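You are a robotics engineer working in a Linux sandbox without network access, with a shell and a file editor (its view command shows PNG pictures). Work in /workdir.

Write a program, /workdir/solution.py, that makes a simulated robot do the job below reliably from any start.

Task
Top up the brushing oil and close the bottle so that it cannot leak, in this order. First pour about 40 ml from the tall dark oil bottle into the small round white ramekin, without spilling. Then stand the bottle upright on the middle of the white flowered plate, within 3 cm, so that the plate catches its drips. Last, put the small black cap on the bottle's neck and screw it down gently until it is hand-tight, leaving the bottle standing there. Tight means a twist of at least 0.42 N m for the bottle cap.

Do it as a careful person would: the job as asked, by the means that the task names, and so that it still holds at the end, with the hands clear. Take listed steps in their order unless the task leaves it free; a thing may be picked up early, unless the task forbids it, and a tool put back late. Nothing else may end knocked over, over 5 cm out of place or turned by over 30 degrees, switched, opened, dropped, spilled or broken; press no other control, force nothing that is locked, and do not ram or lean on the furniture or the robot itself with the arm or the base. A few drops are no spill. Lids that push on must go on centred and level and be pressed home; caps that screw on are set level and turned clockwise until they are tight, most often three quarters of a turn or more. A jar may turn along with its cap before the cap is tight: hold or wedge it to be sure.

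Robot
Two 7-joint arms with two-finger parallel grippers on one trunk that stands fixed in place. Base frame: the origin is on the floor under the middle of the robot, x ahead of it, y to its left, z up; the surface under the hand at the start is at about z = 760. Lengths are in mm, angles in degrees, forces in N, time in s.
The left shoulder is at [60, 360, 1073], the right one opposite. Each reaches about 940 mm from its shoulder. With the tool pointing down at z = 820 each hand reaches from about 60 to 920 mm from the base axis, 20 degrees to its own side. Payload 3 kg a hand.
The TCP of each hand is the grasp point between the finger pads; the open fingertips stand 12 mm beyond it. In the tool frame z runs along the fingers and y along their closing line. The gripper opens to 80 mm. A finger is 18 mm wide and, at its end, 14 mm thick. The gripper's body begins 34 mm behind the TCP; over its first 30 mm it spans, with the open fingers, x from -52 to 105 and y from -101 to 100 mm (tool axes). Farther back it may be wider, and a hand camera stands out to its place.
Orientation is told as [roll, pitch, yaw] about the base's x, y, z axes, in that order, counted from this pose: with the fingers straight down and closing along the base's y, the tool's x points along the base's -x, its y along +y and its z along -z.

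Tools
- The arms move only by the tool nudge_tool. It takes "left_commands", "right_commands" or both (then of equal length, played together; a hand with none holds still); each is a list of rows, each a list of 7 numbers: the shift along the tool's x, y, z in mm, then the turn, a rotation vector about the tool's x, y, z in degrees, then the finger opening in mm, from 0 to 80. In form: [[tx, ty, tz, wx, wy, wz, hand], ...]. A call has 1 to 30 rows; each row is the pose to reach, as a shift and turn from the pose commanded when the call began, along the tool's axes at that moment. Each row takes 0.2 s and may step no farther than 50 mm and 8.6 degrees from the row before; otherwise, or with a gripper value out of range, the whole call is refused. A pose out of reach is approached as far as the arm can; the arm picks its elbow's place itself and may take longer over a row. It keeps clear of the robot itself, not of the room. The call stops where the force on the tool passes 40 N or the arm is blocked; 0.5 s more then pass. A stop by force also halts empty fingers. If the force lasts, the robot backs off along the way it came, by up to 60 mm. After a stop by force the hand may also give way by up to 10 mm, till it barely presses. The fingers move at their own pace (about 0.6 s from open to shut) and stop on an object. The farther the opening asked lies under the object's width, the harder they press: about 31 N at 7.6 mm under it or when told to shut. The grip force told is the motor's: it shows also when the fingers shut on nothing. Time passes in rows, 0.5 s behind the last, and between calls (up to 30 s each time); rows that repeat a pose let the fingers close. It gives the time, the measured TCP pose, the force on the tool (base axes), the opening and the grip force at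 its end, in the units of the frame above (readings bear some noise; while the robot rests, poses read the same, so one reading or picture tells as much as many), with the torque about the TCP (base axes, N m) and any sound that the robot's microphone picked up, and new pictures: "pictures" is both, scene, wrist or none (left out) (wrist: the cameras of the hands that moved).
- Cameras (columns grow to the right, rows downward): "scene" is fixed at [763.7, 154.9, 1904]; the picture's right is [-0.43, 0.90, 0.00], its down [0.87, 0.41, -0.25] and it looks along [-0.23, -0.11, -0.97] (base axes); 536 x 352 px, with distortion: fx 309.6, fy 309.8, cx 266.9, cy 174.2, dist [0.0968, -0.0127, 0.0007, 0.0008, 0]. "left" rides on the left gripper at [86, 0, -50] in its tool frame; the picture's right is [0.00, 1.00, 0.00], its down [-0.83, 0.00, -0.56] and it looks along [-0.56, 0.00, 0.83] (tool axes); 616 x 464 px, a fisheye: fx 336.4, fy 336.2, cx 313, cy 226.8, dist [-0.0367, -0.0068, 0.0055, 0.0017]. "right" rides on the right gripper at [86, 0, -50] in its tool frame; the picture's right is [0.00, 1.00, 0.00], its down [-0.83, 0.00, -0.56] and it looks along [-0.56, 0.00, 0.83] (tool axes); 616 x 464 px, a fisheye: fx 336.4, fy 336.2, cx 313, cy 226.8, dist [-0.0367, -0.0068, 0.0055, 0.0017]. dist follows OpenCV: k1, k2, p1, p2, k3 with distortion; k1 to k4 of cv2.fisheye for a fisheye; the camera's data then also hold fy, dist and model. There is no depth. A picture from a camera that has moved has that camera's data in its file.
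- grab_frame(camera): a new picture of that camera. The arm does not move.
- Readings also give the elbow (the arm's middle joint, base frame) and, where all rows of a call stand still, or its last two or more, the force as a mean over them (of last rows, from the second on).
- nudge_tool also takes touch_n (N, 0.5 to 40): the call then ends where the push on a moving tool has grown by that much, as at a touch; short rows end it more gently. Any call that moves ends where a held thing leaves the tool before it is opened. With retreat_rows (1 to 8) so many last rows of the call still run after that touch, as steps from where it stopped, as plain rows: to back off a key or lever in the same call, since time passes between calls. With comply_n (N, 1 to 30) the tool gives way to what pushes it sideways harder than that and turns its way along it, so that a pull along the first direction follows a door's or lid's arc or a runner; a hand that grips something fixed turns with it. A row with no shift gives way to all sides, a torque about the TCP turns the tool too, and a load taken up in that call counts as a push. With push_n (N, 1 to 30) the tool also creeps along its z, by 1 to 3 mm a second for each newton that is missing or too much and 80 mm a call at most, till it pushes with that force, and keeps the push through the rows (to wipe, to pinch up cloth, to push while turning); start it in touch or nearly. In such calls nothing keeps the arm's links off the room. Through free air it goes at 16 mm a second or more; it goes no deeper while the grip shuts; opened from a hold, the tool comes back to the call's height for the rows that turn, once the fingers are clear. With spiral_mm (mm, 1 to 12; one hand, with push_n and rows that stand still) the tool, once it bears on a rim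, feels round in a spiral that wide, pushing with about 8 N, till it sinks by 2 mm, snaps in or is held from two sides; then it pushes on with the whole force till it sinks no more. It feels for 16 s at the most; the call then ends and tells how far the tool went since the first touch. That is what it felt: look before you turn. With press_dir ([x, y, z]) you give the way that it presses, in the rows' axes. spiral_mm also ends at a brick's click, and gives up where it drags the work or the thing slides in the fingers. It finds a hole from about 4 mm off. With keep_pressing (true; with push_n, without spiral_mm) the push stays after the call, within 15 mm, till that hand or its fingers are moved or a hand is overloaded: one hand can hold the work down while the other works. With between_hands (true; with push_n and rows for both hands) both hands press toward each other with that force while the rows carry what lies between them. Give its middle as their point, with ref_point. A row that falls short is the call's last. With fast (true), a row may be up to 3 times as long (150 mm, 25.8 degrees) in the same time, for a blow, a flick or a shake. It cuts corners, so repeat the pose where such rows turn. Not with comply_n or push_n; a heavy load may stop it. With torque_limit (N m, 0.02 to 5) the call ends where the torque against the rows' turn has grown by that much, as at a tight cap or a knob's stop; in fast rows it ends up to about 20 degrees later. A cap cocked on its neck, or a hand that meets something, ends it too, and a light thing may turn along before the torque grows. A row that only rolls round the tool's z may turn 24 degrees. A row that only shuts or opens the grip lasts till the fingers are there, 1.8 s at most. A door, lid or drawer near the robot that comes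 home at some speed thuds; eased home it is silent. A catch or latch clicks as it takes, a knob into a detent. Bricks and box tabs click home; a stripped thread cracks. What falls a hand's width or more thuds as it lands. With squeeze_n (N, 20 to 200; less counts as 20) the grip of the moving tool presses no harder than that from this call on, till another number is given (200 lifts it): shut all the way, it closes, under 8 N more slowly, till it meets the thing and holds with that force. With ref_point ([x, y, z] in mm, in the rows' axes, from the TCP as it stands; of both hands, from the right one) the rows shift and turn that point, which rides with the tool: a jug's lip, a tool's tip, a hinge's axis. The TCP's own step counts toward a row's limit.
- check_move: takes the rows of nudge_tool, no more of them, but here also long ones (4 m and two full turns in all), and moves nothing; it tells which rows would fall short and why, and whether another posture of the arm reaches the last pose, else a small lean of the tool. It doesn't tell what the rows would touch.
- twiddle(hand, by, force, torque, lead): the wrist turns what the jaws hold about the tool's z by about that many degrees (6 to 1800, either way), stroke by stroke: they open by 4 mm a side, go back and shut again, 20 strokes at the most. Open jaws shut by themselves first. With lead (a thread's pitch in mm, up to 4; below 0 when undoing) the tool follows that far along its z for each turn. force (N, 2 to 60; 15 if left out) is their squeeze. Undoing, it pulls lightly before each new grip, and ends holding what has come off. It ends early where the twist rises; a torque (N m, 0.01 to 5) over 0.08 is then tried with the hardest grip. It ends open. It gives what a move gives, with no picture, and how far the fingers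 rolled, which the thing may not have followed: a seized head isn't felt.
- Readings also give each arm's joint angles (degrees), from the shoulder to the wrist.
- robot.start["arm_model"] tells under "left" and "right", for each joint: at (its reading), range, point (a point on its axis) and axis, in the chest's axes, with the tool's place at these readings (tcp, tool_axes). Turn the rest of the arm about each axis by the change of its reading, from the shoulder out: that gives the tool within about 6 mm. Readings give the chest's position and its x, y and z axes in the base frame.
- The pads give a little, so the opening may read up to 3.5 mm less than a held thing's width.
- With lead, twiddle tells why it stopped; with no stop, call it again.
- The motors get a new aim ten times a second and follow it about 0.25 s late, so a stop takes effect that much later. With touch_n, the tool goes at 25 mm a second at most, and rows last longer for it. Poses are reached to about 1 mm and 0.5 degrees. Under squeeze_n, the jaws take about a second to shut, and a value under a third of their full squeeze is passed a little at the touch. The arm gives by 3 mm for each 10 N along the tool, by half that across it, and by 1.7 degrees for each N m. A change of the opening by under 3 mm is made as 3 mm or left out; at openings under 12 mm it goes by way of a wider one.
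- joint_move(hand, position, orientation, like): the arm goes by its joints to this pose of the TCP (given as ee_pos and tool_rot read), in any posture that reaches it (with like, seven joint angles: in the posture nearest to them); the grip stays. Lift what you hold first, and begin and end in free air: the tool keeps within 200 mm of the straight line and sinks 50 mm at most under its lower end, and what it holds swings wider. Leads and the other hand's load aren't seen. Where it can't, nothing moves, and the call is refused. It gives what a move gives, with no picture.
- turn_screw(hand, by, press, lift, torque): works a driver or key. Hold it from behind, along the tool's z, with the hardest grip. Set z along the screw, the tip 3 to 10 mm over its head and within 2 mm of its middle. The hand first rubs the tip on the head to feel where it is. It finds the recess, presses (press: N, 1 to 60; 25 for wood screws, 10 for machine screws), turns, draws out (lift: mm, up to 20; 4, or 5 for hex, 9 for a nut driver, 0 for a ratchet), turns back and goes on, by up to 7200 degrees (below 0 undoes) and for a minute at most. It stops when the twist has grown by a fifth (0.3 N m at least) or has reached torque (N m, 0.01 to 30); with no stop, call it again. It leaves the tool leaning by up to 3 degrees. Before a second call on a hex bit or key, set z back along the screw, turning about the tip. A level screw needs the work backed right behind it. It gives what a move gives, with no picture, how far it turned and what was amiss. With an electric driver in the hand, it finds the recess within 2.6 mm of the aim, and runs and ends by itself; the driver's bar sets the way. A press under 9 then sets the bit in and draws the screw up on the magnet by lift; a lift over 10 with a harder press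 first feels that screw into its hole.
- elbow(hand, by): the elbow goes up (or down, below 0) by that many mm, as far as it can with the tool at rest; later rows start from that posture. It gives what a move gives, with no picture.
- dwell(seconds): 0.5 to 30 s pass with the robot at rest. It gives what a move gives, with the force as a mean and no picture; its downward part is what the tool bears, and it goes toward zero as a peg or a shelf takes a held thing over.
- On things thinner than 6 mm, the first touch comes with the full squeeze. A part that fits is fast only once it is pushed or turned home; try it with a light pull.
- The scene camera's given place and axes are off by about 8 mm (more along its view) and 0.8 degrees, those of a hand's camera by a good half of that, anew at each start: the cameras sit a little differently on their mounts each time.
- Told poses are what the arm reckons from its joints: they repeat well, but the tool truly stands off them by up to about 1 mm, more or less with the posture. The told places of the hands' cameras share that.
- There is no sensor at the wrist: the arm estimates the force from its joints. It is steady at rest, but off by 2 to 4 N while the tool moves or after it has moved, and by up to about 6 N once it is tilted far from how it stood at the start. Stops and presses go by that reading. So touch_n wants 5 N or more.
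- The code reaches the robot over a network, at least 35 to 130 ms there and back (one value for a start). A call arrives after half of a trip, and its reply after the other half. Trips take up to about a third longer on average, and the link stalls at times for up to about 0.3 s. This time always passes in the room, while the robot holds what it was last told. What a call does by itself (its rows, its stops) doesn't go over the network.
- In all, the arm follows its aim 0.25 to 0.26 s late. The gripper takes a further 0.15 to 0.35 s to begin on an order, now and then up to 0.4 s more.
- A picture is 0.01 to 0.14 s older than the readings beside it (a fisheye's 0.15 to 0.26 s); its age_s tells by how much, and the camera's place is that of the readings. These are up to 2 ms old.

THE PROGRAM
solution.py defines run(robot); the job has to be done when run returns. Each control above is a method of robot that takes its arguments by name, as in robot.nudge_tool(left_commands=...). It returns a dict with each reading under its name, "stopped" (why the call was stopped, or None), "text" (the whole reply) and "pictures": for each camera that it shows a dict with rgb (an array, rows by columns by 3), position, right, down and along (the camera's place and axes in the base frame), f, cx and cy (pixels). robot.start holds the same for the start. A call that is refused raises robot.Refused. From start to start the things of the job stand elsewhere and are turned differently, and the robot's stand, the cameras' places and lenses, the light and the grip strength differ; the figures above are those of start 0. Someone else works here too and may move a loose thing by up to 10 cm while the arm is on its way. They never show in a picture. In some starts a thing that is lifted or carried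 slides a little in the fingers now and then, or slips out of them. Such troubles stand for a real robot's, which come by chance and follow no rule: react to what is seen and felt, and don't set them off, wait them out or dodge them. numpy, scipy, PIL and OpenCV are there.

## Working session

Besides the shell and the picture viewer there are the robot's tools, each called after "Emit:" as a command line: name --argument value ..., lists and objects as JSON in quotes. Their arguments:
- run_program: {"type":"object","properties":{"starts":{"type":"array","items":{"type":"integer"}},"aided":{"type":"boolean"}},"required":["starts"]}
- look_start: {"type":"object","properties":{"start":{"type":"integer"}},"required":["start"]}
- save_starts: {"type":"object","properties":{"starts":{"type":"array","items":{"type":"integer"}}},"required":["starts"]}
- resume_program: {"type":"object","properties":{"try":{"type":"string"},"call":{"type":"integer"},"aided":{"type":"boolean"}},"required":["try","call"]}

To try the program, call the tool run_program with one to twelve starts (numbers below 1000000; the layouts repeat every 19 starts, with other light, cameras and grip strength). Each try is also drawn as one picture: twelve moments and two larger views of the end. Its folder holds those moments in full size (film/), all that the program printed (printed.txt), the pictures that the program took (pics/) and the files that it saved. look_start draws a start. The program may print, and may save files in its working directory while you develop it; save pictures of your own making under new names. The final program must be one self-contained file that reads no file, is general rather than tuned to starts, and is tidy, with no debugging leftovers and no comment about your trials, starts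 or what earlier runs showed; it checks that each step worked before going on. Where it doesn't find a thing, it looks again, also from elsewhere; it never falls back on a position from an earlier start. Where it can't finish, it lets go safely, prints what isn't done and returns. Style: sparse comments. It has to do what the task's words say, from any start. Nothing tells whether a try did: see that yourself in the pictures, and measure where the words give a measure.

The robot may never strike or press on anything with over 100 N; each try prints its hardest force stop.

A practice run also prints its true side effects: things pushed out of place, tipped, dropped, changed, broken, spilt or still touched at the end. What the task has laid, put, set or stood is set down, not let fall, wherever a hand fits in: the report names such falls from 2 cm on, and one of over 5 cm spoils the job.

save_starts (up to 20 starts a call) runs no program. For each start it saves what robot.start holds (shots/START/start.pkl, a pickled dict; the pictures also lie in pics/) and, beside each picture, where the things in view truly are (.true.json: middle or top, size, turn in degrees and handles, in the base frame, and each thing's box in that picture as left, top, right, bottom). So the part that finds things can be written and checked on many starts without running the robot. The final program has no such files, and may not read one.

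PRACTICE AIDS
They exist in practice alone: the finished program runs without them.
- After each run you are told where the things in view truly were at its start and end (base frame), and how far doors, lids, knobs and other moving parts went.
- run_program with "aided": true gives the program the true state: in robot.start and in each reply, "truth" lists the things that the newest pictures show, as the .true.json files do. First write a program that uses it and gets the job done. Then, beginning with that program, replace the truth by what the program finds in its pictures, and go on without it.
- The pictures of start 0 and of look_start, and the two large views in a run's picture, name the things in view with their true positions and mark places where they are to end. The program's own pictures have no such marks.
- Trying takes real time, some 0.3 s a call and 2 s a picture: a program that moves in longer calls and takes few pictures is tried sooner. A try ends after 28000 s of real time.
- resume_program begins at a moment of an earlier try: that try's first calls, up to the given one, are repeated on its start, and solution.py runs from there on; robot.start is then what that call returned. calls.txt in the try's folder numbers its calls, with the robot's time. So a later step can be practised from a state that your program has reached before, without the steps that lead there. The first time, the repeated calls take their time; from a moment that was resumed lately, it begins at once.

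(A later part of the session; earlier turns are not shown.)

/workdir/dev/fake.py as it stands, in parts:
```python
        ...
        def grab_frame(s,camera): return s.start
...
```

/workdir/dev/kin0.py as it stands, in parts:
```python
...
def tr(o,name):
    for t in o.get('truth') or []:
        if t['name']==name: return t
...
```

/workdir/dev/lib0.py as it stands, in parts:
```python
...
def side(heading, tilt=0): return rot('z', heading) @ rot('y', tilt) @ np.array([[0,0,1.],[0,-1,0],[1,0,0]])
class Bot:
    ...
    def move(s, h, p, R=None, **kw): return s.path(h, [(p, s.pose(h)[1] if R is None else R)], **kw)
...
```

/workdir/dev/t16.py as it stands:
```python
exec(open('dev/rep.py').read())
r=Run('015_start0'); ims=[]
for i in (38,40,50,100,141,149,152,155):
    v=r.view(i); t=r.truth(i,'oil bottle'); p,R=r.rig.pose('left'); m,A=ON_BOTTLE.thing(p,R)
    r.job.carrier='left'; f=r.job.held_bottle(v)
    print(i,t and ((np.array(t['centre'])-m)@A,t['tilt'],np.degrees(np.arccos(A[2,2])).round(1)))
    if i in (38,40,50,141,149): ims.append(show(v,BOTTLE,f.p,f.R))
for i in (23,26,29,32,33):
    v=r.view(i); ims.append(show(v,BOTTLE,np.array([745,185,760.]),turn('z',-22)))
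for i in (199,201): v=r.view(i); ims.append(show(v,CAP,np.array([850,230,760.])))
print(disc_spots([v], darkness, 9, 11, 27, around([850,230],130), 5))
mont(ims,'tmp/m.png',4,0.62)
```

View /workdir/tmp/m.png

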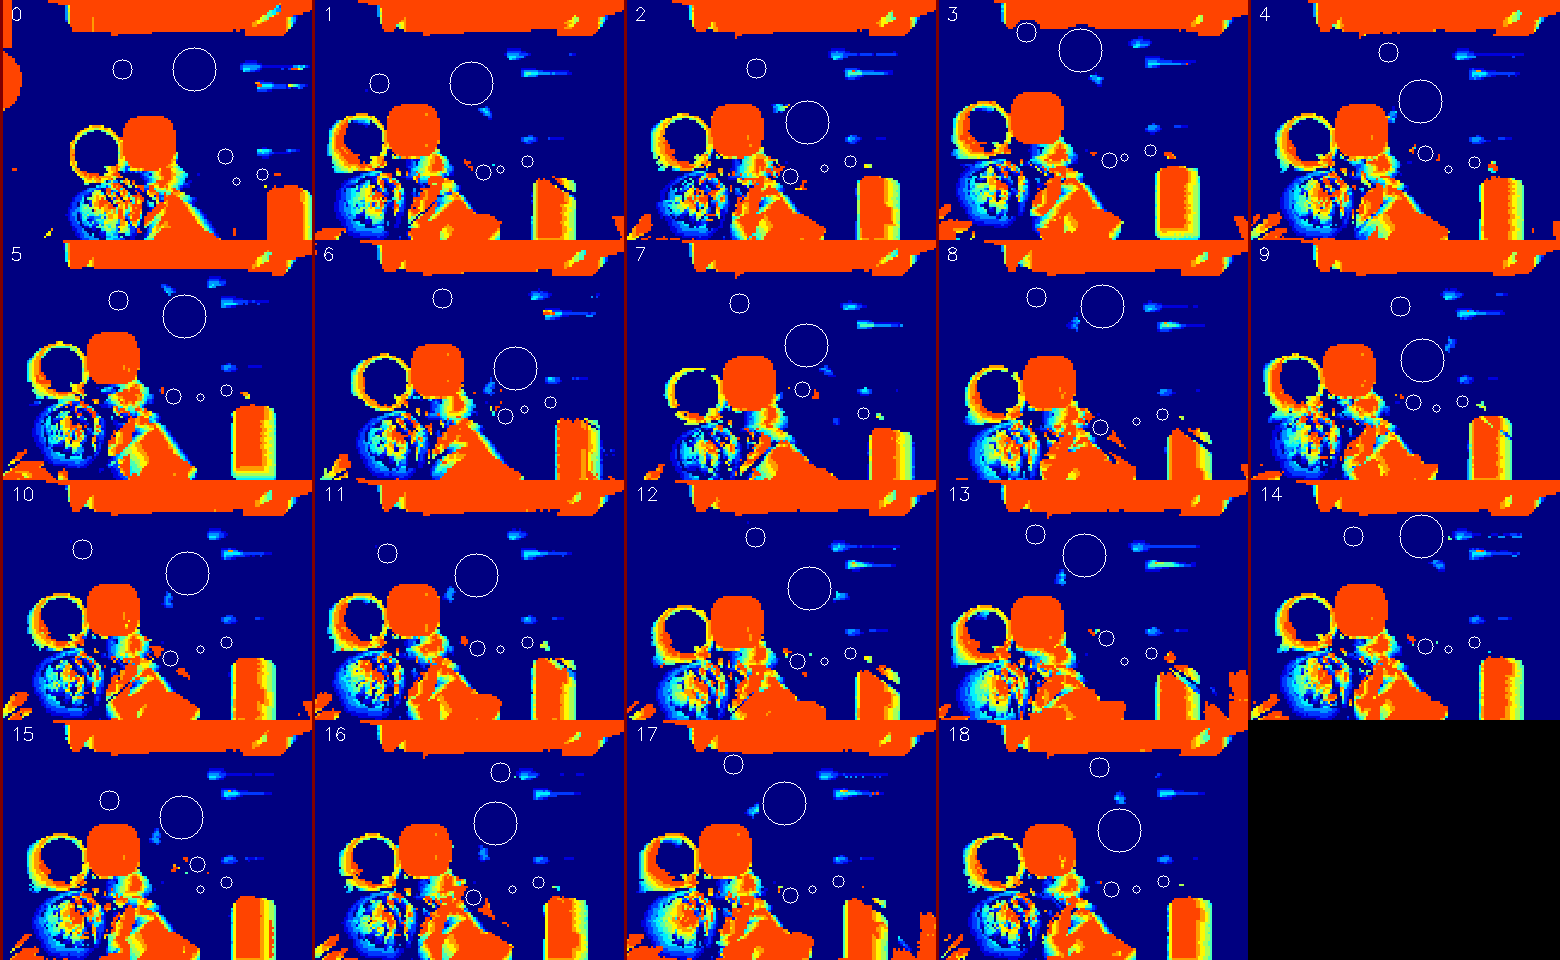

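```bash
cd /workdir && sed -i 's/141/142/g' dev/t16.py && rm tmp/m.png && python3 dev/t16.py | tail -9
```

```text
  held [15.8  1.5 -2.3 -2.2] [0.81, 0.8, 0.83] 161
142 (array([  0.76,   0.51, -11.46]), 78, np.float64(79.7))
  held [12.5  3.8  2.  -2.2] [0.84, 0.84, 0.65] 162
149 (array([  2.09,   0.58, -10.56]), 4, np.float64(1.5))
  held [12.6  3.7  2.1 -2.1] [0.84, 0.86, 0.81] 172
152 (array([  1.53,   0.06, -11.29]), 0, np.float64(2.2))
  held [12.5  3.6  1.6 -2.2] [0.88, 0.88, 0.78] 171
155 (array([  1.63,   0.48, -10.99]), 0, np.float64(2.2))
[(array([848., 223., 769.]), 0.48000001907348633), (array([748., 318., 769.]), 0.17990820109844208), (array([825.5, 320.5, 769. ]), 0.14719437062740326), (array([800.5, 333. , 769. ]), 0.08690660446882248), (array([885.5, 360.5, 769. ]), 0.07767024636268616)]
```

View /workdir/tmp/m.png

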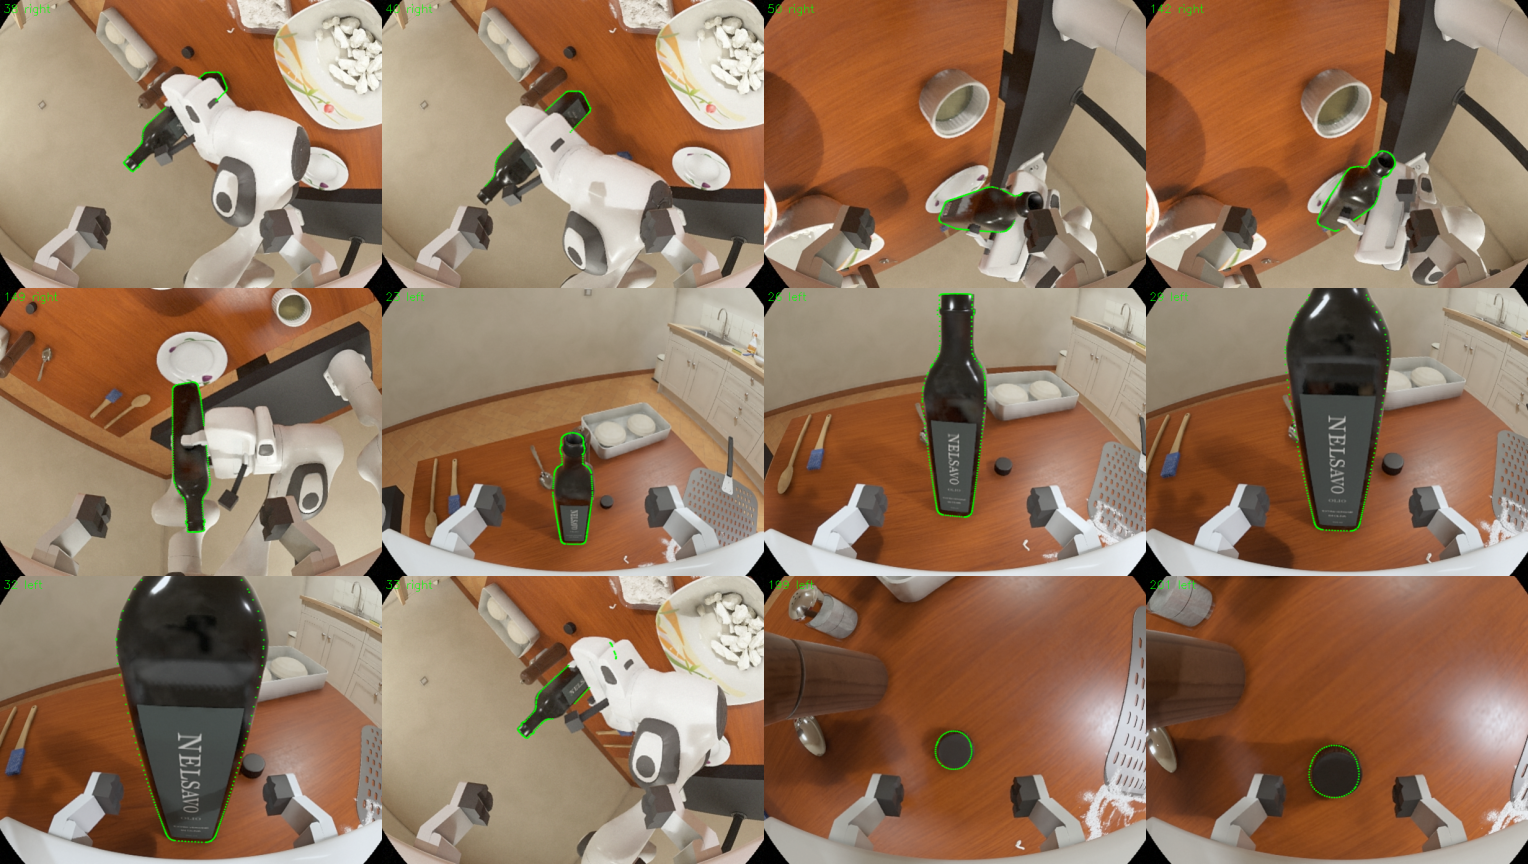

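```bash
cd /workdir && sed -n 33,38p runs/015_start0/calls.txt | cut -c1-150; cat > dev/e11.py <<'EOF'
def run(robot):
    b = Bot(robot)
    def rep(tag):
        g=robot.grab_frame(camera='right'); u=tr(g,'olive oil bottle')
        print(tag,b.last['left_gripper_width'],b.last['left_contact_force'],b.last['left_torque'][2],u and (u['centre'],u['yaw'],u['tilt'])); return u
    u=rep('first')
    for d in [4,-8,14,-22]:
        h=68+(u['yaw']-68+45)%90-45+d
        R=side(h,6); p=np.array([*u['centre'][:2],905.])-4*R[:,2]
        b.move('left',p,R,grip=80,w=4); b.move('left',p,R,grip=0,hold=4); u=rep(f'mismatch {d} hand {h-90}')
        b.move('left',p,R,grip=80,hold=3)
EOF
cat dev/lib0.py dev/kin0.py dev/e11.py > solution.py
```

```text
33 43.0 s grab_frame
34 44.7 s nudge_tool
35 44.8 s grab_frame
36 46.6 s nudge_tool
37 48.1 s nudge_tool
38 48.2 s grab_frame
```

Emit:
resume_program --try "015_start0" --call 35 --aided true

```text
start 0: the program ran to its end; ended at 64 s after 17 calls; force stops 0; side effects: none; picture: runs/016_start0/film.png
truly, at the start (base frame, mm): olive oil bottle middle [745.0, 185.0, 913.0], turned -22.0 degrees; oil dish middle [384.0, -246.0, 783.0], turned 65.0 degrees; plate top [385.0, 54.0, 765.0], turned -171.0 degrees
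truly, at the end (base frame, mm): olive oil bottle middle [744.0, 185.0, 913.0], turned -24.0 degrees; oil dish middle [384.0, -246.0, 783.0], turned 65.0 degrees; plate top [385.0, 54.0, 765.0], turned -171.0 degrees; bottle cap middle [850.0, 230.0, 769.0], turned -90.0 degrees; pepper mill middle [820.0, 340.0, 850.0], turned -90.0 degrees; flour spoon middle [725.0, 410.0, 769.0], turned -87.0 degrees; salt shaker middle [840.0, 410.0, 804.0], turned -90.0 degrees; flour tub middle [831.0, -51.0, 786.0], turned -122.0 degrees; mozzarella crumb middle [689.0, -74.0, 773.0], turned -75.0 degrees; mozzarella piece middle [733.0, -105.0, 773.0], turned -98.0 degrees; mozzarella crumb middle [677.0, -113.0, 769.0], turned -88.0 degrees; mozzarella piece middle [649.0, -115.0, 790.0], turned -100.0 degrees; square bowl middle [684.0, -135.0, 804.0], turned -90.0 degrees; mozzarella piece middle [721.0, -134.0, 773.0], turned -90.0 degrees; mozzarella piece middle [746.0, -141.0, 784.0], turned -96.0 degrees; mozzarella piece middle [720.0, -143.0, 787.0], turned -174.0 degrees
truly, parts that move: oven power switch turns from 0 (shut) to 90 (open) degrees: 0 at the start, 0 to 0 on the way, 0 at the end
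first 80.0 [-3.5, 1.3, -1.9] -0.34 ([745.0, 185.0, 913.0], -22.0, 0)
mismatch 4 hand -18.0 58.8 [-1.5, 1.6, -2.0] -0.24 ([745.0, 185.0, 913.0], -22.0, 0)
mismatch -8 hand -30.0 59.6 [-1.6, 0.3, -2.3] 0.16 ([745.0, 185.0, 913.0], -22.0, 0)
mismatch 14 hand -8.0 61.1 [-1.3, -0.3, -3.3] -0.26 ([745.0, 185.0, 913.0], -22.0, 0)
mismatch -22 hand -44.0 63.8 [-3.3, -2.3, -2.6] -0.11 ([744.0, 186.0, 913.0], -24.0, 0)
```

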